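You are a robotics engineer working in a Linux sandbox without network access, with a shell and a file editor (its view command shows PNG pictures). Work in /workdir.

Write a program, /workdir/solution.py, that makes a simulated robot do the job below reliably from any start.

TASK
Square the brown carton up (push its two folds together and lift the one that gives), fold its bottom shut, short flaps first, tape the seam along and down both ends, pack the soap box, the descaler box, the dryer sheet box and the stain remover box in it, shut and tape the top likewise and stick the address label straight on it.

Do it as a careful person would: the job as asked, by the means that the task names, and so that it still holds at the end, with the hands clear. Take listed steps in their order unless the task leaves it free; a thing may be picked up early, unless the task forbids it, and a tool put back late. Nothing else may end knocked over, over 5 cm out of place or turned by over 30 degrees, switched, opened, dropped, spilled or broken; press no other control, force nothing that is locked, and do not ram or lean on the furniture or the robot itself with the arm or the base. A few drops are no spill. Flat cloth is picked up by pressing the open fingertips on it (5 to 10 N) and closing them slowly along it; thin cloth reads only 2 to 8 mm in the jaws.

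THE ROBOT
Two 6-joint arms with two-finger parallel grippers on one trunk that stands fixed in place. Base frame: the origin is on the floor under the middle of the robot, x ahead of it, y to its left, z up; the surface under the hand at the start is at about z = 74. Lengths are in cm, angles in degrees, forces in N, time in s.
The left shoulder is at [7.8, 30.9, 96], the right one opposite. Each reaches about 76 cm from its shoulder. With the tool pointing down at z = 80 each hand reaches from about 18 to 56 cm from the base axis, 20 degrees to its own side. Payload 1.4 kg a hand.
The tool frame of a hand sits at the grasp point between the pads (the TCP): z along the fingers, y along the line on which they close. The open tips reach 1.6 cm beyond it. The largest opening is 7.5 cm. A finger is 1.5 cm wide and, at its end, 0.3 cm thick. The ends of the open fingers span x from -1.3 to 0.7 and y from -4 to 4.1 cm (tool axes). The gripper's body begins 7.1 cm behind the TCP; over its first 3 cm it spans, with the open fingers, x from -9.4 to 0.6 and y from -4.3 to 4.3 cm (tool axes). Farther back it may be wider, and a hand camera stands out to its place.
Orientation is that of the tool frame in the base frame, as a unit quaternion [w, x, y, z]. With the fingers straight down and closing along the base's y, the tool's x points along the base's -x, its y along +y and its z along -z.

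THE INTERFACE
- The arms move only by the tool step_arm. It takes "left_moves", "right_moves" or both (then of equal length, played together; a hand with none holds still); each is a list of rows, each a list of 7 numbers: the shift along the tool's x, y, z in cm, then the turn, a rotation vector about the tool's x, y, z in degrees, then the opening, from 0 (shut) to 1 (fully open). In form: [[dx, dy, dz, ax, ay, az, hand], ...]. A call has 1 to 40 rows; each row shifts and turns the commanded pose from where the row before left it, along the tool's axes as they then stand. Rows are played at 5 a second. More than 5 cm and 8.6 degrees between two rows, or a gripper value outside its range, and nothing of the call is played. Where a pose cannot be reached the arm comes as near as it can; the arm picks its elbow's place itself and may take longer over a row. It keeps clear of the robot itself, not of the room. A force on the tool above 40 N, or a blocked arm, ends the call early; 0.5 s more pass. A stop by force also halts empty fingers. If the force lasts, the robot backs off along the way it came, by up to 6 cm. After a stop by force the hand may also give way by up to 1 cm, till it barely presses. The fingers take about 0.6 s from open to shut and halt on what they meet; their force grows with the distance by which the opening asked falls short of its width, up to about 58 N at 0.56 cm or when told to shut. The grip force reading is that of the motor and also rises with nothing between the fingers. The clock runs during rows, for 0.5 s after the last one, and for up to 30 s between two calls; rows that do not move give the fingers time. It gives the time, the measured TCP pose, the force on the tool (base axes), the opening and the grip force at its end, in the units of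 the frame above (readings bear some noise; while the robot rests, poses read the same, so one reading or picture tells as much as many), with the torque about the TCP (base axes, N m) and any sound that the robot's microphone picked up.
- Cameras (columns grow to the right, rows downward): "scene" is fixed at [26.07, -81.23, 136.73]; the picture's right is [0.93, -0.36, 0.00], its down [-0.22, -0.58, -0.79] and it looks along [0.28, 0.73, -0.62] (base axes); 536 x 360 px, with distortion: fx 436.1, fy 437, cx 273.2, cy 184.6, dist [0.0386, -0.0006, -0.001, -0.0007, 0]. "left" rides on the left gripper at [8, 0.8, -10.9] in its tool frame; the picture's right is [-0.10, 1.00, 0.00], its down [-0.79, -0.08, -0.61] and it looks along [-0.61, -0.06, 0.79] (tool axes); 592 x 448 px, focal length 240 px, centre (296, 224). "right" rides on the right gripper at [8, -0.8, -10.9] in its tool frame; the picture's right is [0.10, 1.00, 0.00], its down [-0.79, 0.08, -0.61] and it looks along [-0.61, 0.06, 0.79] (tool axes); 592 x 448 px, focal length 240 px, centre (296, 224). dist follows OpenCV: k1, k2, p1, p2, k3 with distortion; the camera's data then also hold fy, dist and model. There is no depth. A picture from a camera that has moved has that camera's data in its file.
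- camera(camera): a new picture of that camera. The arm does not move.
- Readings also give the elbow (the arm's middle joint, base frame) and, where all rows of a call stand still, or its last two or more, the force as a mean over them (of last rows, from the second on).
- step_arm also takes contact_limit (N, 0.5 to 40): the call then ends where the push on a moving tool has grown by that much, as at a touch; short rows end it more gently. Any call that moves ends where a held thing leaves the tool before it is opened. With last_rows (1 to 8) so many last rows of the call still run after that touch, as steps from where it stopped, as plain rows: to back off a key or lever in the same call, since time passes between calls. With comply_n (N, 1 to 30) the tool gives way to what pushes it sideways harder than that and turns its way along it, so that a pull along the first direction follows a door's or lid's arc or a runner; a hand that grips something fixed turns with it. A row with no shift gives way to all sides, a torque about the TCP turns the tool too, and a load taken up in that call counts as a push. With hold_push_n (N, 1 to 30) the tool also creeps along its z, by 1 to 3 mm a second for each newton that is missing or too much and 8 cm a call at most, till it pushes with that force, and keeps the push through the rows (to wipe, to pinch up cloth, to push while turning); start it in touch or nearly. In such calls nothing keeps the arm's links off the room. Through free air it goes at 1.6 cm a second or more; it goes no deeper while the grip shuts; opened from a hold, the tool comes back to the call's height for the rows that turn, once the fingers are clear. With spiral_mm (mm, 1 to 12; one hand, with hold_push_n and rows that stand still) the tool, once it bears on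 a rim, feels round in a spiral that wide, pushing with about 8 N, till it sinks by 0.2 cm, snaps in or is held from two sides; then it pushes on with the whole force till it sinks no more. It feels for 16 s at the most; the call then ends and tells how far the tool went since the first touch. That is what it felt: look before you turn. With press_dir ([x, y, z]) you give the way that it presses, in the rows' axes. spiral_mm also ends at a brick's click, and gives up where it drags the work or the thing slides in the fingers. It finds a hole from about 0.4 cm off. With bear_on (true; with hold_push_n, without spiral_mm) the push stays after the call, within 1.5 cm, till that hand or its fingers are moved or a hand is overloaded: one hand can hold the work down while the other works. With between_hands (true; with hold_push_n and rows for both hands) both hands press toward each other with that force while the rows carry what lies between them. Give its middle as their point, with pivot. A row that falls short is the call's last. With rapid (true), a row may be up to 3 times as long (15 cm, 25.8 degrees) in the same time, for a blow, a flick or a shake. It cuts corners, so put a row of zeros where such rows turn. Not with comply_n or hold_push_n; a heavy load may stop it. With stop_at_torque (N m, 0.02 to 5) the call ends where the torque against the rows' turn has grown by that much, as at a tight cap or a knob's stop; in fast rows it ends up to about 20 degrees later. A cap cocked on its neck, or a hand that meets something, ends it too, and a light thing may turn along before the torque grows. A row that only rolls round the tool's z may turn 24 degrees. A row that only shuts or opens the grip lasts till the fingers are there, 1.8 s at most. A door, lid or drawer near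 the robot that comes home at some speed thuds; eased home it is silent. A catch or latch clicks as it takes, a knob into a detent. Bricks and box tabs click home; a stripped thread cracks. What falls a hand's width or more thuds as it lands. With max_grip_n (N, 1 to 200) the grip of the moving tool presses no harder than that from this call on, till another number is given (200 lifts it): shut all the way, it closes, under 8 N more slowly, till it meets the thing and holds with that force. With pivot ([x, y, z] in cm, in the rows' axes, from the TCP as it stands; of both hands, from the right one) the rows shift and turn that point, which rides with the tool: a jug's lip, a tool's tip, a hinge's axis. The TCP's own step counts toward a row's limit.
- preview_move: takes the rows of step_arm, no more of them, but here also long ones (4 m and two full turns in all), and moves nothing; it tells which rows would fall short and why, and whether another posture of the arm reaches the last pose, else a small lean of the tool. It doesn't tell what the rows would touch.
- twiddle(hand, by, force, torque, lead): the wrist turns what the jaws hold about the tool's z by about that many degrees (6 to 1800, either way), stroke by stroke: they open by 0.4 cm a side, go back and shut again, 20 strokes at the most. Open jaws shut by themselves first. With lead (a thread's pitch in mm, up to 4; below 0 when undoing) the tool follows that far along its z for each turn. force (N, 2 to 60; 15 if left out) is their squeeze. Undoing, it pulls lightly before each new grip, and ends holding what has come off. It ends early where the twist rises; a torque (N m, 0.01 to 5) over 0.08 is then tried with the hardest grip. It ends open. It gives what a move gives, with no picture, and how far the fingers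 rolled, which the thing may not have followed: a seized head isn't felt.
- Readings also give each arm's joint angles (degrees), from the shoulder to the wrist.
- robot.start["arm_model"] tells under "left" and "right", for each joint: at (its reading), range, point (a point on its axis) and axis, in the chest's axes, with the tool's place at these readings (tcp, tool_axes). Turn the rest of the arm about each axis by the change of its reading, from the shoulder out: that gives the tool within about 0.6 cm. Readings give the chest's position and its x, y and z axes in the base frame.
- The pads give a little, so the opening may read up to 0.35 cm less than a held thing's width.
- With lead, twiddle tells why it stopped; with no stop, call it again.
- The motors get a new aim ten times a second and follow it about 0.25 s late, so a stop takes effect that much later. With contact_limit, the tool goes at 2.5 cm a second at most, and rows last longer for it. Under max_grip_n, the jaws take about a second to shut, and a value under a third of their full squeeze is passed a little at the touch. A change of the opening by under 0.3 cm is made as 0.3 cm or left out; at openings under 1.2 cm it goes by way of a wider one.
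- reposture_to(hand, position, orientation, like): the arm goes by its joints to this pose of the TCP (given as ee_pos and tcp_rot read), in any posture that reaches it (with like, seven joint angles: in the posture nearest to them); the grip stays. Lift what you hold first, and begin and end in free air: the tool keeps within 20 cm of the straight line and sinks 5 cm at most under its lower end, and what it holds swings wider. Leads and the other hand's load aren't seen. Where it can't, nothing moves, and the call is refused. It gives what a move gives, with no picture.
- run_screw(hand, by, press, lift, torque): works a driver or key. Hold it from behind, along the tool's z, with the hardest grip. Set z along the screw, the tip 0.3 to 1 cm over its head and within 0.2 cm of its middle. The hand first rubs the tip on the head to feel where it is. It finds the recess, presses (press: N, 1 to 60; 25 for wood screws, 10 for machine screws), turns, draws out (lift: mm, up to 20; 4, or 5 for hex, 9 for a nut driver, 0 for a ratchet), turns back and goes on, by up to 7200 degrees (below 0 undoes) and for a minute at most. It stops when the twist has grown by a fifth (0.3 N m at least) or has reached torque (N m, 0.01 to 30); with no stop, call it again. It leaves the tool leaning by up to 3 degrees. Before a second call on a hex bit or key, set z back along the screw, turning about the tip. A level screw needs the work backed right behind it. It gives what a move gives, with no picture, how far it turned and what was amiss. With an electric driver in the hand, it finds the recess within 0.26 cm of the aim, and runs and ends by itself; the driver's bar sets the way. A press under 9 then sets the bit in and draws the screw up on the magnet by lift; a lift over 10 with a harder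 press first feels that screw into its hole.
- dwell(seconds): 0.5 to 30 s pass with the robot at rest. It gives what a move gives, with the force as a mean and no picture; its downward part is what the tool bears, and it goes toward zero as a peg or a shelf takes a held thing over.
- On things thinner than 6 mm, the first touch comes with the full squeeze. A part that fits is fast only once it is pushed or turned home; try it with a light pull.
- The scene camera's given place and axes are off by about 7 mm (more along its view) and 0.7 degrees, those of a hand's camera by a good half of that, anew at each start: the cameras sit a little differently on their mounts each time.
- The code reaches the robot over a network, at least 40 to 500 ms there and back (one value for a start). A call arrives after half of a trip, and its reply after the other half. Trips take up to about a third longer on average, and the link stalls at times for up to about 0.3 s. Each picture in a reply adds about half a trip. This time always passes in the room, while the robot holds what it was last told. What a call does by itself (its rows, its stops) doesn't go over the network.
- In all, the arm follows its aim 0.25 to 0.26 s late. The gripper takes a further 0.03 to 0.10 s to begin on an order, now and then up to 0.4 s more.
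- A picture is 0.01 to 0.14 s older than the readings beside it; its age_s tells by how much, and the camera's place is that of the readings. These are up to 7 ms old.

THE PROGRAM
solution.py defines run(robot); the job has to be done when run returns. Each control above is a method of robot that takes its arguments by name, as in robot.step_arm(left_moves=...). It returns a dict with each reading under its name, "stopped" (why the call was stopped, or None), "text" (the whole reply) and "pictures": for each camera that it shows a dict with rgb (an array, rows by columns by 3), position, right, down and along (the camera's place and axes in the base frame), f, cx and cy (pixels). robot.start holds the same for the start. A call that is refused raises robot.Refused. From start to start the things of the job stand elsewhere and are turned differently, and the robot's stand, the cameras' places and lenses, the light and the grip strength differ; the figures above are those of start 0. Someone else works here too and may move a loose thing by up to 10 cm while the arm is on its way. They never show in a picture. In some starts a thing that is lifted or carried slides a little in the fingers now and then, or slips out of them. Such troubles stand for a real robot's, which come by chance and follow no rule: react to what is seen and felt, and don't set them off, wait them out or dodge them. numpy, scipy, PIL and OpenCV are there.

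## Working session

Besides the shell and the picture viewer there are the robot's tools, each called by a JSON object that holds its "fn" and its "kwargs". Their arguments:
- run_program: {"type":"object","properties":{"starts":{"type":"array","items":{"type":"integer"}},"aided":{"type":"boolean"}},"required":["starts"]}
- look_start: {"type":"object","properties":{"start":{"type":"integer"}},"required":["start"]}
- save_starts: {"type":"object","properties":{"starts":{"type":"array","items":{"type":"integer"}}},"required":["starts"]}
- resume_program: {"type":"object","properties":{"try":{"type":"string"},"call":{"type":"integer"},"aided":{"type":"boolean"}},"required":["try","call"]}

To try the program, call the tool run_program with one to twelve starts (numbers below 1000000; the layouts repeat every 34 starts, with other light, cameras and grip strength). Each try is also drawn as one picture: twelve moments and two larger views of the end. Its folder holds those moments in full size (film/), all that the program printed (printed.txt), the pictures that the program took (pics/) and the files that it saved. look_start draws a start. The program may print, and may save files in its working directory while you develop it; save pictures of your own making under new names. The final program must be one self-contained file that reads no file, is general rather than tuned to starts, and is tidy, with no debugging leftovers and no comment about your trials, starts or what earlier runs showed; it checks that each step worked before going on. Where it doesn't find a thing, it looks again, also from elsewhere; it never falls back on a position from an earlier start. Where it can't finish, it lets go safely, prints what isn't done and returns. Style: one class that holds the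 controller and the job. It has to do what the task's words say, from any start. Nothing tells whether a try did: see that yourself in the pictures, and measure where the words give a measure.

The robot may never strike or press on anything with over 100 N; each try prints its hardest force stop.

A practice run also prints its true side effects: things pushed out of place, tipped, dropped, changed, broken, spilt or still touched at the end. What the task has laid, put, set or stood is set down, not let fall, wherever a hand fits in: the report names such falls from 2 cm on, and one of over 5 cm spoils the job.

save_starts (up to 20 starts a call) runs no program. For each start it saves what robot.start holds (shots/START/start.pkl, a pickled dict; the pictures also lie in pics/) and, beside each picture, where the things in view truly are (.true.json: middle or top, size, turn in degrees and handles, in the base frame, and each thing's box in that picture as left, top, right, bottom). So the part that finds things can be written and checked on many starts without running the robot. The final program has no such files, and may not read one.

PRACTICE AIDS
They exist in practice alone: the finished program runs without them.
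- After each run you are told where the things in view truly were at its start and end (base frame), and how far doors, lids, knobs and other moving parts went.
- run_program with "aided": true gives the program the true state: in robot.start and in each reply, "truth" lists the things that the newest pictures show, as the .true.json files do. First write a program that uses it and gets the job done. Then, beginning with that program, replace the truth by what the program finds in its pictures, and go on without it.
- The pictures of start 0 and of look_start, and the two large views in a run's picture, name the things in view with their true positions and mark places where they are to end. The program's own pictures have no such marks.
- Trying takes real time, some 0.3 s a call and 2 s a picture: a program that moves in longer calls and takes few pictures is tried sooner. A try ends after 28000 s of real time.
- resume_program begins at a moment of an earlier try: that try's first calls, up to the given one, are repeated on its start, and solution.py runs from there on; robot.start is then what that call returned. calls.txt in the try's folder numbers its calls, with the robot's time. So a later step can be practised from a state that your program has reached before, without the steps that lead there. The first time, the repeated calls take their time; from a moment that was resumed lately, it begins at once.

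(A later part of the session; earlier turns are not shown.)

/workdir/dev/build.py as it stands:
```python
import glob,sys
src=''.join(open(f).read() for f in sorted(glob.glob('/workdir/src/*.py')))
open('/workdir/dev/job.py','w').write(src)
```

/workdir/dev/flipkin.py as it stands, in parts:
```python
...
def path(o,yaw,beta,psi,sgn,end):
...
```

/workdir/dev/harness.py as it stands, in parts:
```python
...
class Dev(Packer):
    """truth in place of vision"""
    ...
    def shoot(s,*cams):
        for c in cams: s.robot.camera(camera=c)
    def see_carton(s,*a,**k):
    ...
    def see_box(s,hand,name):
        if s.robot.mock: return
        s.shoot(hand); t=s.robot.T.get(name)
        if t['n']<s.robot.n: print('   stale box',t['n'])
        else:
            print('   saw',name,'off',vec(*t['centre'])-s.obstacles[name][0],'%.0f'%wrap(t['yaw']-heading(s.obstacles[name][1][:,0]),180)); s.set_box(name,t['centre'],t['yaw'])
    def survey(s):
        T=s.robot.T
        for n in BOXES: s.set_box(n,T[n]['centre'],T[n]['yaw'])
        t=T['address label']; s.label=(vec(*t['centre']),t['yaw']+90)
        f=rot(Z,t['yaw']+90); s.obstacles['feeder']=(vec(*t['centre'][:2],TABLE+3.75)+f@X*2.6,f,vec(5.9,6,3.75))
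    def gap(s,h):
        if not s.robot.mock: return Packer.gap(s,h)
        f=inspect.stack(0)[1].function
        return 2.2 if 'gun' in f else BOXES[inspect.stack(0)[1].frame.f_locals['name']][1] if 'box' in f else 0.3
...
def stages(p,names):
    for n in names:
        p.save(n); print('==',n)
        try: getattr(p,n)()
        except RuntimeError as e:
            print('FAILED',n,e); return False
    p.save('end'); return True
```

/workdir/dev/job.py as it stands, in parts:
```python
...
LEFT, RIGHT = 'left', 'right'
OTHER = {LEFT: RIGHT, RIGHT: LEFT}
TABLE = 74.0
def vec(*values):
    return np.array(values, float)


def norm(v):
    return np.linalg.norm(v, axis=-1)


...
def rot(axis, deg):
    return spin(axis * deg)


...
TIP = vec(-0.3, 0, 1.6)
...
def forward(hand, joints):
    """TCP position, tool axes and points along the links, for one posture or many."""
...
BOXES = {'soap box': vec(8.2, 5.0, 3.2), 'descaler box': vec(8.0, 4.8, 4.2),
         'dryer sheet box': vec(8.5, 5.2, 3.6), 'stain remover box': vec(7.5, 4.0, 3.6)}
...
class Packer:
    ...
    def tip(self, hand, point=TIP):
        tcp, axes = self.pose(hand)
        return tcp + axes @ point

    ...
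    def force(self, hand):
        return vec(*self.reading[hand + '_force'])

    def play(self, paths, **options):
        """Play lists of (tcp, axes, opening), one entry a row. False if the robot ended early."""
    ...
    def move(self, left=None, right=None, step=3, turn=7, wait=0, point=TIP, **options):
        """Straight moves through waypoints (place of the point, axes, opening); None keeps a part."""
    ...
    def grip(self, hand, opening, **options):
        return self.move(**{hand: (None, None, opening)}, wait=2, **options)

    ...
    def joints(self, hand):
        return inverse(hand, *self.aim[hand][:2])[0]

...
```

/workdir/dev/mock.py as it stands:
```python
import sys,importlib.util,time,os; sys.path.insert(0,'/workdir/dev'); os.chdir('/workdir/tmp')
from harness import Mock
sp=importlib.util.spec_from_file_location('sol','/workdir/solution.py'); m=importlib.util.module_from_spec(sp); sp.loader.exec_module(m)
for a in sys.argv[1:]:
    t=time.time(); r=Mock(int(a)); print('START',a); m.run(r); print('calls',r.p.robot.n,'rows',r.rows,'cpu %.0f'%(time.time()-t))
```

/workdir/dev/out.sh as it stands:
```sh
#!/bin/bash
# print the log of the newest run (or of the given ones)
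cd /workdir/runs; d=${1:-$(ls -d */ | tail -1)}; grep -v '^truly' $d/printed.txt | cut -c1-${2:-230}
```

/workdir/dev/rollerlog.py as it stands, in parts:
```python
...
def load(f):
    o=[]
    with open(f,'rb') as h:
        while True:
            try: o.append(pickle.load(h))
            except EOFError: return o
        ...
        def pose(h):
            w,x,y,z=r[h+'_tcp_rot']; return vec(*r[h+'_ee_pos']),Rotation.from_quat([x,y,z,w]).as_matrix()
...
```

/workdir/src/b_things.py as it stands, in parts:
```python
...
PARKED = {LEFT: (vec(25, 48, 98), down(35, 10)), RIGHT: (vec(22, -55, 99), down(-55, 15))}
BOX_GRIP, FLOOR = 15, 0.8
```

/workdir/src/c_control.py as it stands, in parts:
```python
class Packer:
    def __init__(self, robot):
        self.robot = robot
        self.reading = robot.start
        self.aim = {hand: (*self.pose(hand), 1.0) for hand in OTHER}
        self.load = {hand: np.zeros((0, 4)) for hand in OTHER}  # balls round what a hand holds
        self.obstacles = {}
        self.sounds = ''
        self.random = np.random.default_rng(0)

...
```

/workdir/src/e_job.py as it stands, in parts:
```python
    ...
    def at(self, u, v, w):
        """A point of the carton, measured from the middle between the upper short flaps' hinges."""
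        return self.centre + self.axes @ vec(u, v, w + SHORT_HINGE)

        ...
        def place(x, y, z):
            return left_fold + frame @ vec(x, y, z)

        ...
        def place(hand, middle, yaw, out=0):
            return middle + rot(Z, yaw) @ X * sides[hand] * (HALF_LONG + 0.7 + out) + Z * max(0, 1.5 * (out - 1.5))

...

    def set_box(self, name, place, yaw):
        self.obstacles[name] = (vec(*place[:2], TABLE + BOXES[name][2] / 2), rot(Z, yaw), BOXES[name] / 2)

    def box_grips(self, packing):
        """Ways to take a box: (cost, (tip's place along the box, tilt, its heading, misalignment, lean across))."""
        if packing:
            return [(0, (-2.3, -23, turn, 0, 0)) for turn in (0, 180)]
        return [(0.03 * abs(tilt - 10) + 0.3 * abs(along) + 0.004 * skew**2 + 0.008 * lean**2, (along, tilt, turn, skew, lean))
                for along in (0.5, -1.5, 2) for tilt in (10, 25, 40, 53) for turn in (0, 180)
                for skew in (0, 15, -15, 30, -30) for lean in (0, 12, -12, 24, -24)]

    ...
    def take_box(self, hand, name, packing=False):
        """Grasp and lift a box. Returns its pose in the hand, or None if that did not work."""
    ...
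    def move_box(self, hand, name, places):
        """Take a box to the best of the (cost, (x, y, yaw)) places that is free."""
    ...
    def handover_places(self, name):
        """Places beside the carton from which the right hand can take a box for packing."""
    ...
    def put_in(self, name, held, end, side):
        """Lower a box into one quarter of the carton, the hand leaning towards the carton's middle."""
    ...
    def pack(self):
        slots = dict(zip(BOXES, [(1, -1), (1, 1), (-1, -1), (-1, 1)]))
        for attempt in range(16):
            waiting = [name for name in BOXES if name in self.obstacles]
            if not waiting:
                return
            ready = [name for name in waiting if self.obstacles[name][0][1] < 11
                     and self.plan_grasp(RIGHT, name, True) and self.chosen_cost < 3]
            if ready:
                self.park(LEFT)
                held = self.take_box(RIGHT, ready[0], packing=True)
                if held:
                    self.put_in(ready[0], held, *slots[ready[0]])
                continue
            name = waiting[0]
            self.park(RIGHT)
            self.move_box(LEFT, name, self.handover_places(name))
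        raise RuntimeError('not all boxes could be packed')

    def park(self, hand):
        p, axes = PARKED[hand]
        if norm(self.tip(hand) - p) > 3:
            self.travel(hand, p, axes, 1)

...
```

View /workdir/runs/065_start3/film.png

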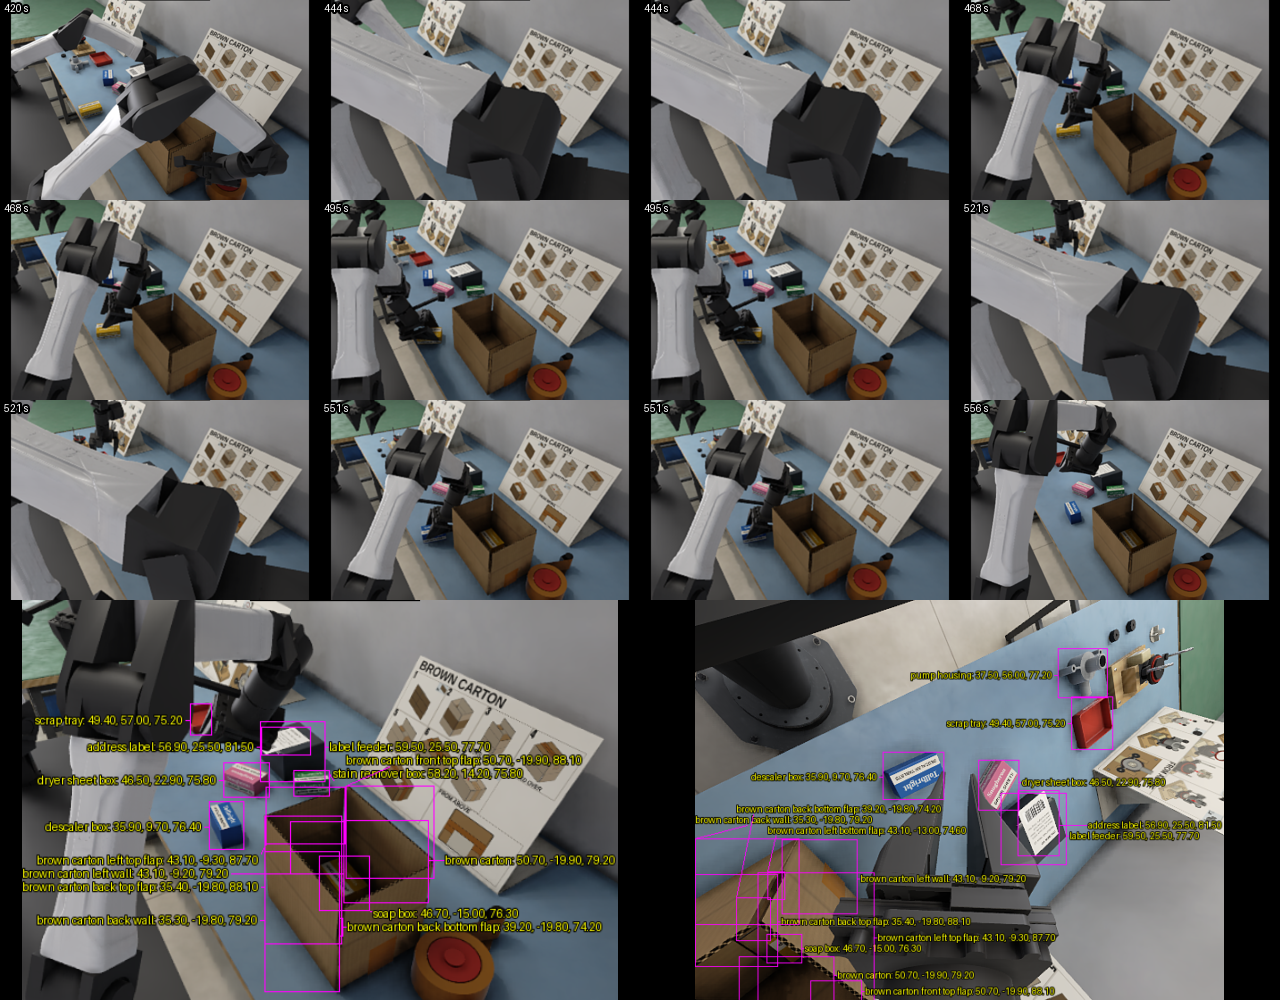

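```bash
cd /workdir
cat > solution.py <<'E'
import sys; sys.path.insert(0,'/workdir/dev')
from harness import *
from rollerlog import load
def run(robot):
    p=Dev(robot,'/workdir/runs/065_start3/pack.pkl'); p.pictures=False
    p.aim=[a for n,a,r in load('/workdir/runs/065_start3/log.pkl') if n==251][0]
    p.robot.n=251
    q0=p.joints(RIGHT); q1=vec(36.9,31.4,75.5,58.3,-36,68)
    def show():
        t=p.robot.T['descaler box']; tcp,R=p.pose(RIGHT); print('    box',t['n'],R.T@(vec(*t['centre'])-tcp),t['tilt'],p.reading['right_gripper_force'],p.force(RIGHT))
    for k in range(4):
        for a,b in((q0,q1),(q1,q0)):
            tcp,r,_=forward(RIGHT,np.linspace(a,b,7)[1:])
            ok=p.play({RIGHT:[(x,y,0) for x,y in zip(tcp,r)]}); show()
            if not ok: return
    p.move(right=(p.tip(RIGHT)-7.5*Z,None),wait=2); show()
    for f in(25,40):
        p.grip(RIGHT,0,max_grip_n=f); p.move(right=(None,None),wait=5); show()
    p.grip(RIGHT,1)
    p.move(right=(p.tip(RIGHT)+10*Z,None))
E
```

```text
(no output)
```

{"fn": "resume_program", "kwargs": {"try": "065_start3", "call": 251, "aided": true}}

```text
start 3: the program ran to its end; ended at 581 s after 15 calls; force stops 0; side effects: none; picture: runs/066_start3/film.png
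truly, at the start (base frame, cm): brown carton middle [42.4, -1.5, 74.2], turned -90.0 degrees; soap box middle [29.6, 16.2, 75.6], turned 169.0 degrees; brown carton inside top [37.9, -1.5, 81.8], turned -90.0 degrees; descaler box middle [44.7, 35.2, 76.1], turned 68.0 degrees; dryer sheet box middle [46.5, 22.9, 75.8], turned 116.0 degrees; stain remover box middle [57.9, 13.4, 75.8], turned -13.0 degrees; address label middle [56.9, 25.5, 81.5], turned -90.0 degrees; brown carton back bottom flap middle [33.5, -16.5, 75.1], turned to 0.0 degrees (shut 90.0, open 0.0); brown carton front bottom flap middle [33.5, -1.5, 74.2], turned to 0.0 degrees (shut 90.0, open 0.0); brown carton left bottom flap middle [33.9, 1.5, 74.8], turned to 0.0 degrees (shut 90.0, open 0.0); brown carton right bottom flap middle [33.9, -19.5, 74.4], turned to -0.0 degrees (shut 90.0, open 0.0); brown carton back wall middle [42.4, -16.5, 75.1], turned to 178.0 degrees (shut 90.0, open 0.0); brown carton left wall middle [42.4, 1.5, 74.8], turned to 2.0 degrees (shut 90.0, open 0.0); brown carton right wall middle [42.4, -19.5, 74.4], turned to 2.0 degrees (shut 90.0, open 0.0); brown carton back top flap middle [51.3, -16.5, 75.1], turned to 0.0 degrees (shut 90.0, open 0.0); brown carton front top flap middle [51.3, -1.5, 74.2], turned to 0.0 degrees (shut 90.0, open 0.0)
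truly, at the end (base frame, cm): brown carton middle [50.9, -20.0, 79.2], turned -90.0 degrees; soap box middle [32.9, 1.1, 75.6], turned 168.0 degrees; descaler box middle [31.9, 0.0, 79.3], turned -18.0 degrees; dryer sheet box middle [46.5, 22.9, 75.8], turned 116.0 degrees; stain remover box middle [58.2, 14.2, 75.8], turned -23.0 degrees; address label middle [56.9, 25.5, 81.5], turned -90.0 degrees; brown carton left top flap middle [43.1, -9.4, 87.7], turned to 1.5 degrees (shut 90.0, open 0.0); brown carton left wall middle [43.1, -9.3, 79.2], turned to 89.9 degrees (shut 90.0, open 0.0); brown carton back top flap middle [35.6, -20.0, 88.1], turned to 1.3 degrees (shut 90.0, open 0.0); brown carton back wall middle [35.5, -20.0, 79.2], turned to 90.1 degrees (shut 90.0, open 0.0); brown carton left bottom flap middle [43.2, -13.1, 74.6], turned to 89.8 degrees (shut 90.0, open 0.0); brown carton back bottom flap middle [39.3, -20.0, 74.2], turned to 90.1 degrees (shut 90.0, open 0.0); brown carton front top flap middle [50.8, -20.0, 88.1], turned to 0.6 degrees (shut 90.0, open 0.0); brown carton front bottom flap middle [47.0, -20.0, 74.2], turned to 90.1 degrees (shut 90.0, open 0.0); brown carton right bottom flap middle [43.2, -26.8, 74.6], turned to 89.8 degrees (shut 90.0, open 0.0); brown carton right top flap middle [43.2, -30.7, 87.7], turned to -0.0 degrees (shut 90.0, open 0.0)
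truly, parts that move: brown carton back bottom flap turns from 90 (shut) to 0 (open) degrees: 0 at the start, 0 to 90.2 on the way, 90.1 at the end; brown carton front bottom flap turns from 90 (shut) to 0 (open) degrees: 0 at the start, 0 to 90.2 on the way, 90.1 at the end; brown carton left bottom flap turns from 90 (shut) to 0 (open) degrees: 0 at the start, 0 to 89.9 on the way, 89.8 at the end; brown carton right bottom flap turns from 90 (shut) to 0 (open) degrees: -0 at the start, -0 to 89.9 on the way, 89.8 at the end; brown carton back wall turns from 90 (shut) to 0 (open) degrees: 178 at the start, 90.1 to 178 on the way, 90.1 at the end; brown carton left wall turns from 90 (shut) to 0 (open) degrees: 2 at the start, 2 to 89.9 on the way, 89.9 at the end; brown carton right wall turns from 90 (shut) to 0 (open) degrees: 2 at the start, 2 to 89.9 on the way, 89.9 at the end; brown carton back top flap turns from 90 (shut) to 0 (open) degrees: 0 at the start, 0 to 1.3 on the way, 1.3 at the end
#252  R[33.6  7.9 96.8] e0.7 F1 g4.75 C[ 43.2 -19.9  79.2] y90 uz0 w90 sk0  
    box 252 [-1.1 -0.2 -0.5] 24 12.8 [-0.1  1.  -0.9]
#253  R[29.8  0.2 84.4] e0.4 F2 g4.75 C[ 43.2 -19.9  79.2] y90 uz-0 w90 sk0  
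    box 253 [-1.3 -0.1 -0.6] 2 12.8 [-0.7  1.1 -0.8]
#254  R[33.5  7.6 96.8] e0.7 F2 g4.75 C[ 43.2 -19.9  79.2] y90 uz0 w90 sk0  
    box 254 [-1.  -0.2 -0.6] 24 12.5 [-1.  -0.7 -1.9]
#255  R[30.   0.4 84.3] e0.6 F3 g4.75 C[ 43.2 -19.9  79.2] y90 uz-0 w90 sk0  
    box 255 [-1.4 -0.1 -0.7] 2 13.1 [-1.6 -2.5 -1. ]
#256  R[33.2  8.  96.6] e0.9 F4 g4.75 C[ 43.2 -19.9  79.2] y90 uz0 w90 sk0  
    box 256 [-1.2 -0.2 -0.6] 24 13.2 [-2.9 -1.1 -2.2]
#257  R[30.   0.2 84. ] e0.6 F4 g4.75 C[ 43.2 -19.9  79.2] y90 uz-0 w90 sk0  
    box 257 [-1.3 -0.1 -0.8] 2 12.9 [-3.6 -2.6 -0.1]
#258  R[33.7  7.9 96.9] e0.8 F4 g4.75 C[ 43.2 -19.9  79.2] y90 uz0 w90 sk0  
    box 258 [-1.2 -0.2 -0.4] 25 12.2 [3.9 1.6 0.5]
#259  R[29.7  0.3 84.4] e0.5 F1 g4.73 C[ 43.2 -19.9  79.2] y90 uz-0 w90 sk0  
    box 259 [-1.4 -0.1 -0.6] 0 11.8 [ 0.8  0.5 -0.3]
#260  R[30.   0.7 77.6] e0.8 F2 g4.73 C[ 43.2 -19.9  79.2] y90 uz-0 w90 sk0  
    box 260 [-1.5 -0.1 -0.8] 0 11.9 [-0.9 -1.2  1.2]
#261 grip:222 R[30.1  0.7 77.6] e0.8 F2 g4.69 C[ 43.2 -19.9  79.2] y90 uz-0 w90 sk0  
#262  R[30.1  0.7 77.6] e0.8 F3 g4.69 C[ 43.2 -19.9  79.2] y90 uz-0 w90 sk0  
    box 262 [-1.5 -0.1 -0.8] 0 22.5 [-1.  -0.7  3.2]
#263 grip:222 R[30.   0.7 77.6] e0.8 F3 g4.63 C[ 43.2 -19.9  79.2] y90 uz-0 w90 sk0  
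#264  R[30.   0.7 77.6] e0.8 F2 g4.63 C[ 43.2 -19.9  79.2] y90 uz-0 w90 sk0  
    box 264 [-1.5 -0.2 -0.7] 0 37.7 [-1.1 -1.5  1.3]
#265 grip:222 R[30.   0.7 77.6] e0.8 F1 g7.50 C[ 43.2 -19.9  79.2] y90 uz-0 w90 sk0  
#266  R[30.3  0.9 87.2] e0.5 F3 g7.50 C[ 43.2 -20.   79.2] y90 uz-0 w90 sk0
```

```bash
cd /workdir; dev/out.sh 065_start3 170 | head -42; ls runs/066_start3/film; head -3 runs/066_start3/calls.txt; sed -n 215,240p runs/066_start3/calls.txt | tr '\n' ';'; echo; sed -n 215,240p runs/065_start3/calls.txt | tr '\n' ';'
```

```text
   saw carton off [ 0. -0.  0.] yaw 0.0 skew -0.1->-0.1
CKPT pack call 197
== pack
#198 travel:294/park:903/pack:896 R[ 22.3 -55.2  98.6] e0.5 F3 g7.46 C[ 43.  -19.7  79.2] y89 uz-0 w90 sk0  
   chose plan_grasp left cost 0.1 base [0.15]
#199 travel:294/take_box:805/move_box:832/pack:897 L[29.9 17.4 85.5] e0.4 F2 g7.20 C[ 43.  -19.7  79.2] y89 uz0 w90 sk0  
   saw soap box off [0. 0. 0.] 0
   chose plan_grasp left cost 0.1 base [0.15]
#201 take_box:811/move_box:832/pack:897 L[30.3 17.2 75.7] e0.5 F1 g7.20 C[ 43.  -19.7  79.2] y89 uz0 w90 sk0  
#202 grip:222/take_box:812/move_box:832/pack:897 L[30.2 17.3 75.6] e0.4 F1 g5.05 C[ 43.  -19.7  79.2] y89 uz0 w90 sk0  
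#203 take_box:813/move_box:832/pack:897 L[29.8 17.5 83.2] e0.6 F3 g5.05 C[ 43.  -19.7  79.2] y89 uz0 w90 sk0  
#204 travel:294/move_box:845/pack:897 L[31.4 -0.4 82.5] e0.8 F3 g5.05 C[ 43.  -19.7  79.2] y89 uz-0 w90 sk0  
#205 move_box:846/pack:897 L[31.6 -0.8 76. ] e0.4 F1 g5.05 C[ 43.  -19.7  79.2] y89 uz-0 w90 sk0  
#206 let_go:828/move_box:847/pack:897 L[31.6 -0.8 76. ] e0.4 F1 g6.96 C[ 43.  -19.7  79.2] y89 uz-0 w90 sk0  
#207 move_box:849/pack:897 L[31.6 -0.7 84.5] e0.6 F1 g6.96 C[ 43.  -19.7  79.2] y89 uz-0 w90 sk0  
#208 travel:294/park:903/pack:890 L[25.2 48.1 98.2] e0.3 F1 g7.46 C[ 43.  -19.7  79.2] y89 uz-0 w90 sk0  
   chose plan_grasp right cost 0.0 base [0]
#209 travel:294/take_box:805/pack:891 R[28.8  0.  86. ] e0.6 F1 g7.15 C[ 43.  -19.8  79.2] y89 uz-0 w90 sk0  
   saw soap box off [0.2 1.  0. ] -1
   chose plan_grasp right cost 0.0 base [0]
#211 take_box:811/pack:891 R[29.4  0.9 75.9] e0.5 F2 g7.15 C[ 43.  -19.8  79.2] y89 uz-0 w90 sk0  
#212 grip:222/take_box:812/pack:891 R[29.2  0.7 75.7] e0.3 F1 g5.00 C[ 43.  -19.8  79.2] y89 uz-0 w90 sk0  
#213 take_box:813/pack:891 R[29.1  0.5 83.6] e0.1 F2 g3.89 C[ 43.  -19.8  79.2] y89 uz-0 w90 sk0  {'stopped': 'stopped in row 4 (right hand): the held thing left the tool
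#214 take_box:815/pack:891 R[29.3  1.  77.5] e2.0 F8 g1.51 C[ 43.  -19.8  79.2] y89 uz-0 w90 sk0  
#215 take_box:816/pack:891 R[28.9  0.4 82.4] e0.3 F2 g7.20 C[ 43.  -19.8  79.2] y89 uz-0 w90 sk0  
   chose plan_grasp right cost 0.0 base [0]
#216 travel:294/take_box:805/pack:891 R[28.8  0.5 85.5] e0.3 F4 g7.20 C[ 43.  -19.8  79.2] y89 uz-0 w90 sk0  
   saw soap box off [-0.4  2.   0. ] -6
   chose plan_grasp right cost 0.0 base [0]
#218 travel:294/take_box:805/pack:891 R[33.1  1.1 85.9] e0.3 F2 g7.20 C[ 43.  -19.8  79.2] y89 uz-0 w90 sk0  
   saw soap box off [0. 0. 0.] 0
   chose plan_grasp right cost 0.0 base [0]
#220 take_box:811/pack:891 R[32.8  1.2 75.8] e0.3 F1 g7.20 C[ 43.  -19.8  79.2] y89 uz-0 w90 sk0  
#221 grip:222/take_box:812/pack:891 R[32.9  1.1 75.7] e0.1 F2 g5.01 C[ 43.  -19.8  79.2] y89 uz-0 w90 sk0  
#222 take_box:813/pack:891 R[32.8  0.9 83.4] e0.3 F3 g2.51 C[ 43.  -19.8  79.2] y89 uz-0 w90 sk0  {'stopped': 'stopped in row 4 (right hand): the held thing left the tool
#223 take_box:815/pack:891 R[33.5  1.3 77.4] e1.8 F5 g0.00 C[ 43.  -19.8  79.2] y89 uz-0 w90 sk0  
#224 take_box:816/pack:891 R[33.   0.8 82.4] e0.3 F0 g7.18 C[ 43.  -19.8  79.2] y89 uz-0 w90 sk0  
   chose plan_grasp right cost 0.0 base [0]
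#225 travel:294/take_box:805/pack:891 R[32.9  1.  85.6] e0.1 F3 g7.18 C[ 43.  -19.8  79.2] y89 uz-0 w90 sk0  
   saw soap box off [-0.4 -2.5  0. ] -6
   chose plan_grasp right cost 0.0 base [0]
#227 travel:294/take_box:805/pack:891 R[32.4 -1.4 85.8] e0.2 F2 g7.18 C[ 43.  -19.8  79.2] y89 uz-0 w90 sk0  
00_420s.png
01_444s.png
02_444s.png
03_468s.png
04_468s.png
05_498s.png
06_498s.png
07_524s.png
08_524s.png
09_554s.png
10_554s.png
11_581s.png
1 2.3 s step_arm
2 3.7 s step_arm
3 4.9 s step_arm
215 466.0 s step_arm;216 467.7 s step_arm;217 467.8 s camera;218 474.6 s step_arm;219 474.7 s camera;220 477.0 s step_arm;221 482.6 s step_arm;222 483.9 s step_arm;223 485.3 s step_arm;224 487.8 s step_arm;225 488.6 s step_arm;226 488.7 s camera;227 489.6 s step_arm;228 489.7 s camera;229 491.9 s step_arm;230 498.0 s step_arm;231 499.4 s step_arm;232 507.7 s step_arm;233 512.1 s step_arm;234 513.9 s step_arm;235 517.7 s step_arm;236 521.7 s step_arm;237 524.3 s step_arm;238 524.4 s camera;239 526.8 s step_arm;240 529.8 s step_arm;
215 467.7 s step_arm;216 469.5 s step_arm;217 469.6 s camera;218 476.4 s step_arm;219 476.5 s camera;220 478.8 s step_arm;221 481.5 s step_arm;222 484.3 s step_arm;223 485.8 s step_arm;224 487.8 s step_arm;225 488.6 s step_arm;226 488.7 s camera;227 489.6 s step_arm;228 489.6 s camera;229 491.9 s step_arm;230 494.7 s step_arm;231 496.1 s step_arm;232 504.5 s step_arm;233 508.9 s step_arm;234 510.9 s step_arm;235 514.7 s step_arm;236 518.7 s step_arm;237 521.2 s step_arm;238 521.3 s camera;239 523.7 s step_arm;240 526.7 s step_arm;
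```

View /workdir/runs/066_start3/film.png

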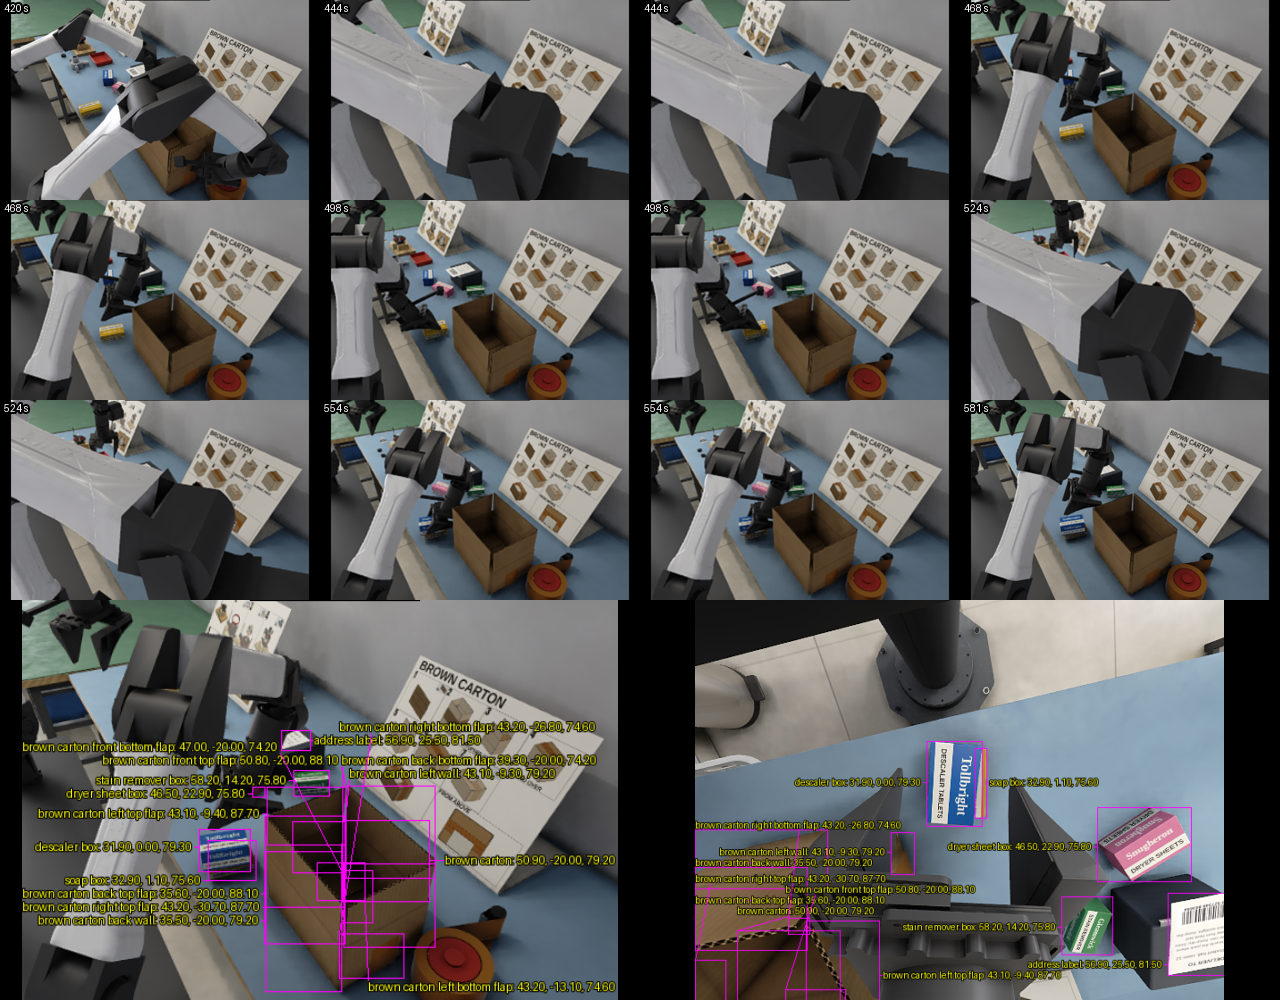

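```bash
cd /workdir; python - <<'E'
import sys,pickle; sys.path.insert(0,'/workdir/dev')
from harness import *
from rollerlog import load
for run in('063_start3','064_start3','065_start3'):
  print(run)
  try: L=load(f'/workdir/runs/{run}/log.pkl')
  except: continue
  for n,aim,r in L:
    for h in OTHER:
        if aim[h][2]<0.05 and n>199:
            w,x,y,z=r[h+'_tcp_rot']; R=Rotation.from_quat([x,y,z,w]).as_matrix(); tcp=vec(*r[h+'_ee_pos'])
            b=[t for t in r['truth'] if t['name'] in BOXES]
            if not b: continue
            t=min(b,key=lambda t:norm(t['centre']-tcp))
            if norm(t['centre']-tcp)<15 and r[h+'_finger_gap']>0.1: print(n,'t%.1f'%r['t'],h,t['name'][:5],'gap',r[h+'_finger_gap'],'F',r[h+'_gripper_force'],'rel',R.T@(t['centre']-tcp),'tip z %.1f'%(tcp+R@TIP)[2],'box z',t['centre'][2],'tilt',t['tilt'],'STOP' if r['stopped'] else '')
E
```

```text
063_start3
064_start3
202 t435.8 left soap  gap 5.07 F 12.8 rel [0.5 0.3 1.5] tip z 75.6 box z 75.6 tilt 0 
203 t437.2 left soap  gap 5.07 F 12.2 rel [0.5 0.5 1.6] tip z 83.2 box z 83.1 tilt 1 
204 t439.7 left soap  gap 5.07 F 12.2 rel [0.5 0.5 1.6] tip z 82.6 box z 82.4 tilt 1 
205 t441.5 left soap  gap 5.07 F 12.3 rel [0.4 0.7 1.6] tip z 76.0 box z 75.9 tilt 1 
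212 t460.2 right soap  gap 5.0 F 10.4 rel [-2.3 -0.1  0.8] tip z 75.7 box z 75.6 tilt 0 
213 t461.6 right soap  gap 5.0 F 10.0 rel [-2.5 -0.1  0.9] tip z 83.0 box z 82.8 tilt 1 
214 t467.1 right soap  gap 5.0 F 10.0 rel [-2.  -0.1  0.8] tip z 95.4 box z 95.5 tilt 14 
215 t471.5 right soap  gap 5.0 F 10.3 rel [-2.2 -0.   0.6] tip z 78.1 box z 78.2 tilt 20 
222 t489.4 left dryer gap 5.11 F 9.5 rel [-2.   0.   2.6] tip z 76.4 box z 75.8 tilt 0 
223 t490.8 left dryer gap 5.11 F 9.3 rel [-1.8  0.1  2.7] tip z 83.1 box z 82.3 tilt 1 
224 t493.9 left dryer gap 5.11 F 9.9 rel [-2.1  0.6  2.7] tip z 83.2 box z 82.4 tilt 3 
225 t495.7 left dryer gap 5.11 F 9.7 rel [-2.1  0.7  2.7] tip z 76.7 box z 75.9 tilt 2 
232 t515.8 right dryer gap 5.12 F 8.9 rel [-2.5  0.3  0.7] tip z 75.8 box z 75.8 tilt 0 
233 t517.2 right dryer gap 5.12 F 8.6 rel [-2.7  0.2  0.7] tip z 83.3 box z 83.2 tilt 1 
234 t521.3 right dryer gap 5.12 F 8.5 rel [-2.8  0.1  0.3] tip z 95.7 box z 95.9 tilt 14 
235 t525.7 right dryer gap 5.12 F 9.5 rel [-2.6  0.1  0.4] tip z 77.8 box z 78.0 tilt 20 
242 t546.9 left stain gap 4.33 F 12.9 rel [ 2.1 -0.2  1. ] tip z 76.3 box z 75.8 tilt 0 
243 t548.3 left stain gap 4.28 F 10.0 rel [ 2.2 -0.2  1. ] tip z 82.9 box z 82.4 tilt 2 
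244 t552.5 left stain gap 4.26 F 9.0 rel [2.1 0.6 1.3] tip z 83.1 box z 82.3 tilt 8 
245 t554.8 left stain gap 4.03 F 13.0 rel [2.  0.7 1.2] tip z 76.5 box z 75.8 tilt 1 
253 t577.0 right stain gap 3.93 F 11.4 rel [-2.4  0.3  0.5] tip z 75.6 box z 75.8 tilt 0 
254 t578.4 right stain gap 3.93 F 11.7 rel [-2.4  0.2  0.6] tip z 83.0 box z 83.1 tilt 1 
255 t586.6 right stain gap 3.93 F 11.7 rel [-2.9 -0.1  0.4] tip z 94.2 box z 94.3 tilt 14 
256 t590.8 right stain gap 3.93 F 11.5 rel [-3.   0.3  0.2] tip z 80.3 box z 80.5 tilt 11 
263 t608.2 left desca gap 4.77 F 10.4 rel [0.4 0.1 1.6] tip z 76.2 box z 76.1 tilt 1 
264 t609.6 left desca gap 4.77 F 10.0 rel [0.6 0.1 1.6] tip z 83.7 box z 83.5 tilt 2 
265 t613.3 left desca gap 4.77 F 10.2 rel [-0.1  0.6  1.8] tip z 83.4 box z 83.1 tilt 2 
266 t615.1 left desca gap 4.77 F 10.3 rel [-0.1  0.6  1.7] tip z 76.4 box z 76.2 tilt 2 
273 t634.7 right desca gap 4.75 F 11.8 rel [-2.4 -0.1  0.8] tip z 76.2 box z 76.1 tilt 0 
274 t636.1 right desca gap 4.75 F 11.3 rel [-2.4 -0.1  0.9] tip z 83.4 box z 83.2 tilt 1 
275 t643.4 right desca gap 4.75 F 11.0 rel [-1.9  0.2  0.7] tip z 94.7 box z 94.9 tilt 13 
276 t647.6 right desca gap 4.75 F 11.3 rel [-1.9 -0.1  0.5] tip z 80.8 box z 81.2 tilt 11 
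065_start3
202 t436.2 left soap  gap 5.05 F 12.2 rel [0.4 0.4 1.5] tip z 75.6 box z 75.6 tilt 0 
203 t437.6 left soap  gap 5.05 F 12.2 rel [0.5 0.4 1.5] tip z 83.2 box z 83.1 tilt 1 
204 t440.3 left soap  gap 5.05 F 12.1 rel [0.4 0.5 1.6] tip z 82.5 box z 82.4 tilt 1 
205 t442.1 left soap  gap 5.05 F 11.8 rel [0.3 0.6 1.7] tip z 76.0 box z 75.8 tilt 1 
212 t461.2 right soap  gap 5.0 F 11.1 rel [-2.2 -0.1  0.8] tip z 75.7 box z 75.6 tilt 0 
213 t463.0 right soap  gap 3.89 F 0.1 rel [-5.  -0.4  8.3] tip z 83.6 box z 75.6 tilt 0 STOP
214 t464.7 right soap  gap 1.51 F 0.7 rel [-2.5 -1.   2.7] tip z 77.5 box z 75.6 tilt 0 
221 t481.5 right soap  gap 5.01 F 11.0 rel [-2.5  0.3  0.7] tip z 75.7 box z 75.6 tilt 0 
222 t484.3 right soap  gap 2.51 F 0.0 rel [-5.3  0.6  7.9] tip z 83.4 box z 75.6 tilt 0 STOP
230 t494.7 right soap  gap 5.0 F 11.2 rel [-2.4  0.3  0.7] tip z 75.6 box z 75.6 tilt 0 
231 t496.1 right soap  gap 5.0 F 10.6 rel [-2.4  0.2  0.7] tip z 83.0 box z 83.0 tilt 1 
232 t504.5 right soap  gap 5.0 F 10.4 rel [-2.9 -0.2  0.4] tip z 95.1 box z 95.2 tilt 13 
233 t508.9 right soap  gap 5.0 F 10.8 rel [-3.1 -0.   0.3] tip z 78.1 box z 78.1 tilt 19 
240 t526.7 left desca gap 4.77 F 13.2 rel [0.2 0.1 1.8] tip z 76.4 box z 76.1 tilt 0 
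241 t528.1 left desca gap 4.77 F 13.3 rel [0.1 0.1 1.8] tip z 83.9 box z 83.6 tilt 1 
242 t532.1 left desca gap 4.77 F 13.0 rel [-0.3  0.5  2. ] tip z 83.4 box z 83.0 tilt 2 
243 t533.9 left desca gap 4.77 F 12.8 rel [-0.4  0.6  2. ] tip z 76.7 box z 76.3 tilt 2 
250 t551.2 right desca gap 4.76 F 10.6 rel [-2.5 -0.1  0.8] tip z 76.2 box z 76.1 tilt 0 
251 t552.6 right desca gap 4.76 F 10.3 rel [-2.5 -0.1  0.9] tip z 83.5 box z 83.3 tilt 1 
```

```bash
cd /workdir
python - <<'E'
e=open('src/e_job.py').read()
e=e.replace("""    def set_box(self, name, place, yaw):
        self.obstacles[name] = (vec(*place[:2], TABLE + BOXES[name][2] / 2), rot(Z, yaw), BOXES[name] / 2)
""","""    def set_box(self, name, place, yaw, size=None):
        if size is not None:
            self.sizes[name] = size
        self.obstacles[name] = (vec(*place[:2], TABLE + self.sizes[name][2] / 2), rot(Z, yaw), self.sizes[name] / 2)
""")
i=e.index("    def box_grips")
e=e[:i]+e[i:].replace("BOXES[name]","self.sizes[name]")
e=e.replace("""        if abs(self.gap(hand) - self.sizes[name][1]) > 0.7:
            self.move(**{hand: (at[0], None)}, step=2)
            self.move(**{hand: [at, at, at, above]}, step=2)
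            return None
""","""        if abs(self.gap(hand) - self.sizes[name][1]) > 0.7:
            if self.reading[hand + '_gripper_force'] > 4 and self.gap(hand) > 1:
                self.move(**{hand: (at[0], None)}, step=2)
            self.grip(hand, 1)
            self.move(**{hand: above[:2]}, step=2)
            return None
""")
e=e.replace("""                held = self.take_box(RIGHT, ready[0], packing=True)
                if held:
                    self.put_in(ready[0], held, *slots[ready[0]])
                continue
            name = waiting[0]
            self.park(RIGHT)
            self.move_box(LEFT, name, self.handover_places(name))
""","""            hand, name = (RIGHT, ready[0]) if ready else (LEFT, waiting[0])
            self.park(OTHER[hand])
            try:
                if not ready:
                    self.move_box(LEFT, name, self.handover_places(name))
                elif held := self.take_box(RIGHT, name, packing=True):
                    self.put_in(name, held, *slots[name])
            except RuntimeError:
                if self.gap(hand) > 3:
                    raise
                self.load[hand] = np.zeros((0, 4))
                self.grip(hand, 1)
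                self.find_box(name)
""").replace("""            if ready:
                self.park(LEFT)
""","").replace("range(16):\n            waiting","range(30):\n            waiting")
open('src/e_job.py','w').write(e)
c=open('src/c_control.py').read()
c=c.replace("        self.obstacles = {}\n","        self.obstacles = {}\n        self.sizes = dict(BOXES)  # length, width and height as the boxes lie\n")
open('src/c_control.py','w').write(c)
b=open('src/b_things.py').read()
b=b.replace("BOX_GRIP, FLOOR = 15,","BOX_GRIP, FLOOR = 25,")
open('src/b_things.py','w').write(b)
h=open('dev/harness.py').read()
h=h.replace("s.set_box(name,t['centre'],t['yaw'])","s.true_box(name)")
h=h.replace("""    def survey(s):""","""    def true_box(s,name):
        t=s.robot.T[name]; b=BOXES[name]; high=t['foot_top_z'][1]-t['foot_top_z'][0]
        s.set_box(name,t['centre'],t['yaw'],min((b,b[[0,2,1]],b[[1,2,0]]),key=lambda z:abs(z[2]-high)))
    def find_box(s,name):
        s.shoot('scene'); s.true_box(name); print('   found',name,s.robot.T[name])
    def survey(s):""")
open('dev/harness.py','w').write(h)
E
python dev/build.py; cat > solution.py <<'E'
import sys; sys.path.insert(0,'/workdir/dev')
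from harness import *
def run(robot):
    p=Dev(robot,'/workdir/runs/062_start3/end.pkl'); p.pictures=False
    p.survey(); p.table_edge=25
    p.see_carton()
    stages(p,['pack','see_carton','pinch_far_flap','fold_flaps','turn_for_taping','tape_seam','see_carton','take_label'])
E
python dev/mock.py 3 | tail -3; grep -n "def pack" -A28 src/e_job.py
```

```text
== take_label
   chose take_label left cost 0.0 base [0.0]
calls 382 rows 1498 cpu 19
590:    def pack(self):
591-        slots = dict(zip(BOXES, [(1, -1), (1, 1), (-1, -1), (-1, 1)]))
592-        for attempt in range(30):
593-            waiting = [name for name in BOXES if name in self.obstacles]
594-            if not waiting:
595-                return
596-            ready = [name for name in waiting if self.obstacles[name][0][1] < 11
597-                     and self.plan_grasp(RIGHT, name, True) and self.chosen_cost < 3]
598-            hand, name = (RIGHT, ready[0]) if ready else (LEFT, waiting[0])
599-            self.park(OTHER[hand])
600-            try:
601-                if not ready:
602-                    self.move_box(LEFT, name, self.handover_places(name))
603-                elif held := self.take_box(RIGHT, name, packing=True):
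604-                    self.put_in(name, held, *slots[name])
605-            except RuntimeError:
606-                if self.gap(hand) > 3:
607-                    raise
608-                self.load[hand] = np.zeros((0, 4))
609-                self.grip(hand, 1)
610-                self.find_box(name)
611-        raise RuntimeError('not all boxes could be packed')
612-
613-    def park(self, hand):
614-        p, axes = PARKED[hand]
615-        if norm(self.tip(hand) - p) > 3:
616-            self.travel(hand, p, axes, 1)
617-
618-    def pinch_far_flap(self):
```

{"fn": "resume_program", "kwargs": {"try": "062_start3", "call": 197, "aided": true}}

```text
start 3: the program ran to its end; ended at 855 s after 187 calls; force stops 0; side effects: parcel label is still touched; picture: runs/067_start3/film.png
truly, at the start (base frame, cm): brown carton middle [42.4, -1.5, 74.2], turned -90.0 degrees; soap box middle [29.6, 16.2, 75.6], turned 169.0 degrees; brown carton inside top [37.9, -1.5, 81.8], turned -90.0 degrees; descaler box middle [44.7, 35.2, 76.1], turned 68.0 degrees; dryer sheet box middle [46.5, 22.9, 75.8], turned 116.0 degrees; stain remover box middle [57.9, 13.4, 75.8], turned -13.0 degrees; address label middle [56.9, 25.5, 81.5], turned -90.0 degrees; brown carton back bottom flap middle [33.5, -16.5, 75.1], turned to 0.0 degrees (shut 90.0, open 0.0); brown carton front bottom flap middle [33.5, -1.5, 74.2], turned to 0.0 degrees (shut 90.0, open 0.0); brown carton left bottom flap middle [33.9, 1.5, 74.8], turned to 0.0 degrees (shut 90.0, open 0.0); brown carton right bottom flap middle [33.9, -19.5, 74.4], turned to -0.0 degrees (shut 90.0, open 0.0); brown carton back wall middle [42.4, -16.5, 75.1], turned to 178.0 degrees (shut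 90.0, open 0.0); brown carton left wall middle [42.4, 1.5, 74.8], turned to 2.0 degrees (shut 90.0, open 0.0); brown carton right wall middle [42.4, -19.5, 74.4], turned to 2.0 degrees (shut 90.0, open 0.0); brown carton back top flap middle [51.3, -16.5, 75.1], turned to 0.0 degrees (shut 90.0, open 0.0); brown carton front top flap middle [51.3, -1.5, 74.2], turned to 0.0 degrees (shut 90.0, open 0.0)
truly, at the end (base frame, cm): address label middle [47.3, 25.7, 86.6], turned -92.0 degrees; red tape gun middle [47.3, -40.9, 76.9], turned 42.0 degrees; brown carton right wall middle [48.8, -28.2, 79.2], turned to 88.5 degrees (shut 90.0, open 0.0); label feeder middle [59.5, 25.5, 77.7], turned -90.0 degrees; brown carton back top flap middle [36.2, -25.0, 88.1], turned to 0.9 degrees (shut 90.0, open 0.0); brown carton back wall middle [36.2, -25.0, 79.2], turned to 91.5 degrees (shut 90.0, open 0.0); brown carton right bottom flap middle [46.3, -25.3, 74.5], turned to 89.7 degrees (shut 90.0, open 0.0); brown carton left top flap middle [37.7, -14.6, 84.0], turned to 88.2 degrees (shut 90.0, open 0.0); pump housing middle [37.5, 56.0, 77.2], turned -90.0 degrees; scrap tray middle [49.4, 57.0, 75.2], turned -90.0 degrees; brown carton left wall middle [35.2, -11.7, 79.2], turned to 88.5 degrees (shut 90.0, open 0.0)
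truly, parts that move: brown carton back bottom flap turns from 90 (shut) to 0 (open) degrees: 0 at the start, 0 to 90.2 on the way, 90 at the end; brown carton front bottom flap turns from 90 (shut) to 0 (open) degrees: 0 at the start, 0 to 90.2 on the way, 90.1 at the end; brown carton left bottom flap turns from 90 (shut) to 0 (open) degrees: 0 at the start, 0 to 89.9 on the way, 89.8 at the end; brown carton right bottom flap turns from 90 (shut) to 0 (open) degrees: -0 at the start, -0 to 89.9 on the way, 89.7 at the end; brown carton back wall turns from 90 (shut) to 0 (open) degrees: 178 at the start, 89.1 to 178 on the way, 91.5 at the end; brown carton left wall turns from 90 (shut) to 0 (open) degrees: 2 at the start, 2 to 90.9 on the way, 88.5 at the end; brown carton right wall turns from 90 (shut) to 0 (open) degrees: 2 at the start, 2 to 90.9 on the way, 88.5 at the end; brown carton back top flap turns from 90 (shut) to 0 (open) degrees: 0 at the start, -1.5 to 15.6 on the way, 0.9 at the end
5 -1.  94.1] e1.7 F4 g2.18 C[ 42.  -20.   79.2] y130 uz-0 w90 sk1 bt3 
#362 roll:662/tape_seam:690 R[27.1  0.4 94.1] e1.7 F5 g2.18 C[ 42.  -20.   79.2] y130 uz-0 w90 sk1 bt3 
#363 roll:662/tape_seam:690 R[23.1  5.5 96.3] e1.6 F4 g2.18 C[ 42.  -20.   79.2] y130 uz-0 w90 sk1 bt3 
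#364 roll:662/tape_seam:690 R[ 25.3   2.5 102.3] e2.0 F4 g2.18 C[ 42.  -20.   79.2] y130 uz-0 w90 sk1 bt3 
#365 roll:662/tape_seam:690 R[ 32.   -5.2 106.5] e2.8 F5 g2.18 C[ 42.  -20.   79.2] y130 uz-0 w90 sk1 bt3 
#366 tape_seam:691 L[42.1 -4.4 89.8] e0.2 F2 g0.00 C[ 42.1 -20.   79.2] y130 uz0 w90 sk1 bt3 rt86 
#367 travel:295/put_gun_down:647/tape_seam:692 R[ 50.  -41.5  95.1] e1.4 F5 g2.18 C[ 42.  -20.   79.2] y130 uz0 w90 sk1 rt86 
#368 travel:295/put_gun_down:647/tape_seam:692 R[ 46.4 -44.8  87.2] e2.1 F5 g2.18 C[ 42.  -20.   79.2] y130 uz0 w90 sk1 rt86 
#369 put_gun_down:648/tape_seam:692 R[ 46.3 -44.9  77.1] e2.3 F3 g2.18 C[ 42.  -20.   79.2] y130 uz0 w90 sk1 rt86 
#370 put_gun_down:649/tape_seam:692 R[ 45.7 -44.8  74.9] e0.4 F3 g2.18 C[ 42.  -20.   79.2] y130 uz0 w90 sk1 rt86 
#371 grip:223/release_gun:602/put_gun_down:652/tape_seam:692 R[ 45.7 -44.8  74.9] e0.3 F1 g7.50 C[ 42.  -20.   79.2] y130 uz0 w90 sk1 rt86 
#372 release_gun:603/put_gun_down:652/tape_seam:692 R[ 42.9 -47.   83.8] e0.6 F2 g7.50 C[ 42.  -20.   79.2] y130 uz0 w90 sk1 rt86 
CKPT see_carton call 372
== see_carton
   saw carton off [-0.   0.1 -0. ] yaw -0.4 skew -1.5->-1.4
CKPT take_label call 372
== take_label
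   chose take_label left cost 0.0 base [0.0]
#373 travel:295/take_label:937 L[49.4 25.3 83.7] e0.6 F3 g3.40 C[ 42.  -20.   79.2] y130 uz0 w90 sk1 rt86 LAB[56.9 25.5 81.5] y-90 t0 z[81.4, 81.6] [7.6, 11.4, 0.0] 
#375 take_label:939 L[52.9 25.6 81.8] e0.3 F1 g3.40 C[ 42.  -20.   79.2] y130 uz0 w90 sk1 rt86 LAB[56.9 25.5 81.5] y-90 t0 z[81.4, 81.6] [7.6, 11.4, 0.0] 
#376 grip:223/take_label:940 L[53.2 25.6 82.6] e1.2 F5 g0.03 C[ 42.  -20.   79.2] y130 uz0 w90 sk1 rt86 LAB[57.4 25.4 82.3] y-91 t0 z[81.5, 83.1] [7.6, 11.4, 0.0] 
#378 take_label:942 L[52.1 25.8 82.8] e0.5 F2 g0.03 C[ 42.  -20.   79.2] y130 uz0 w90 sk1 rt86 LAB[56.3 25.7 82.3] y-91 t0 z[81.5, 83.2] [7.6, 11.4, 0.0] 
#380 take_label:944 L[48.8 25.6 84.5] e0.1 F1 g0.03 C[ 42.  -20.   79.2] y130 uz-0 w90 sk1 rt86 LAB[52.9 25.6 83.2] y-92 t17 z[81.5, 84.9] [7.6, 11.4, 0.0] 
#382 take_label:946 L[44.1 25.6 89.5] e0.3 F1 g0.01 C[ 42.  -20.   79.2] y130 uz-0 w90 sk1 rt86 LAB[47.3 25.7 86.6] y-92 t40 z[83.1, 90.0] [7.6, 11.4, 0.0] 
CKPT end call 384
```

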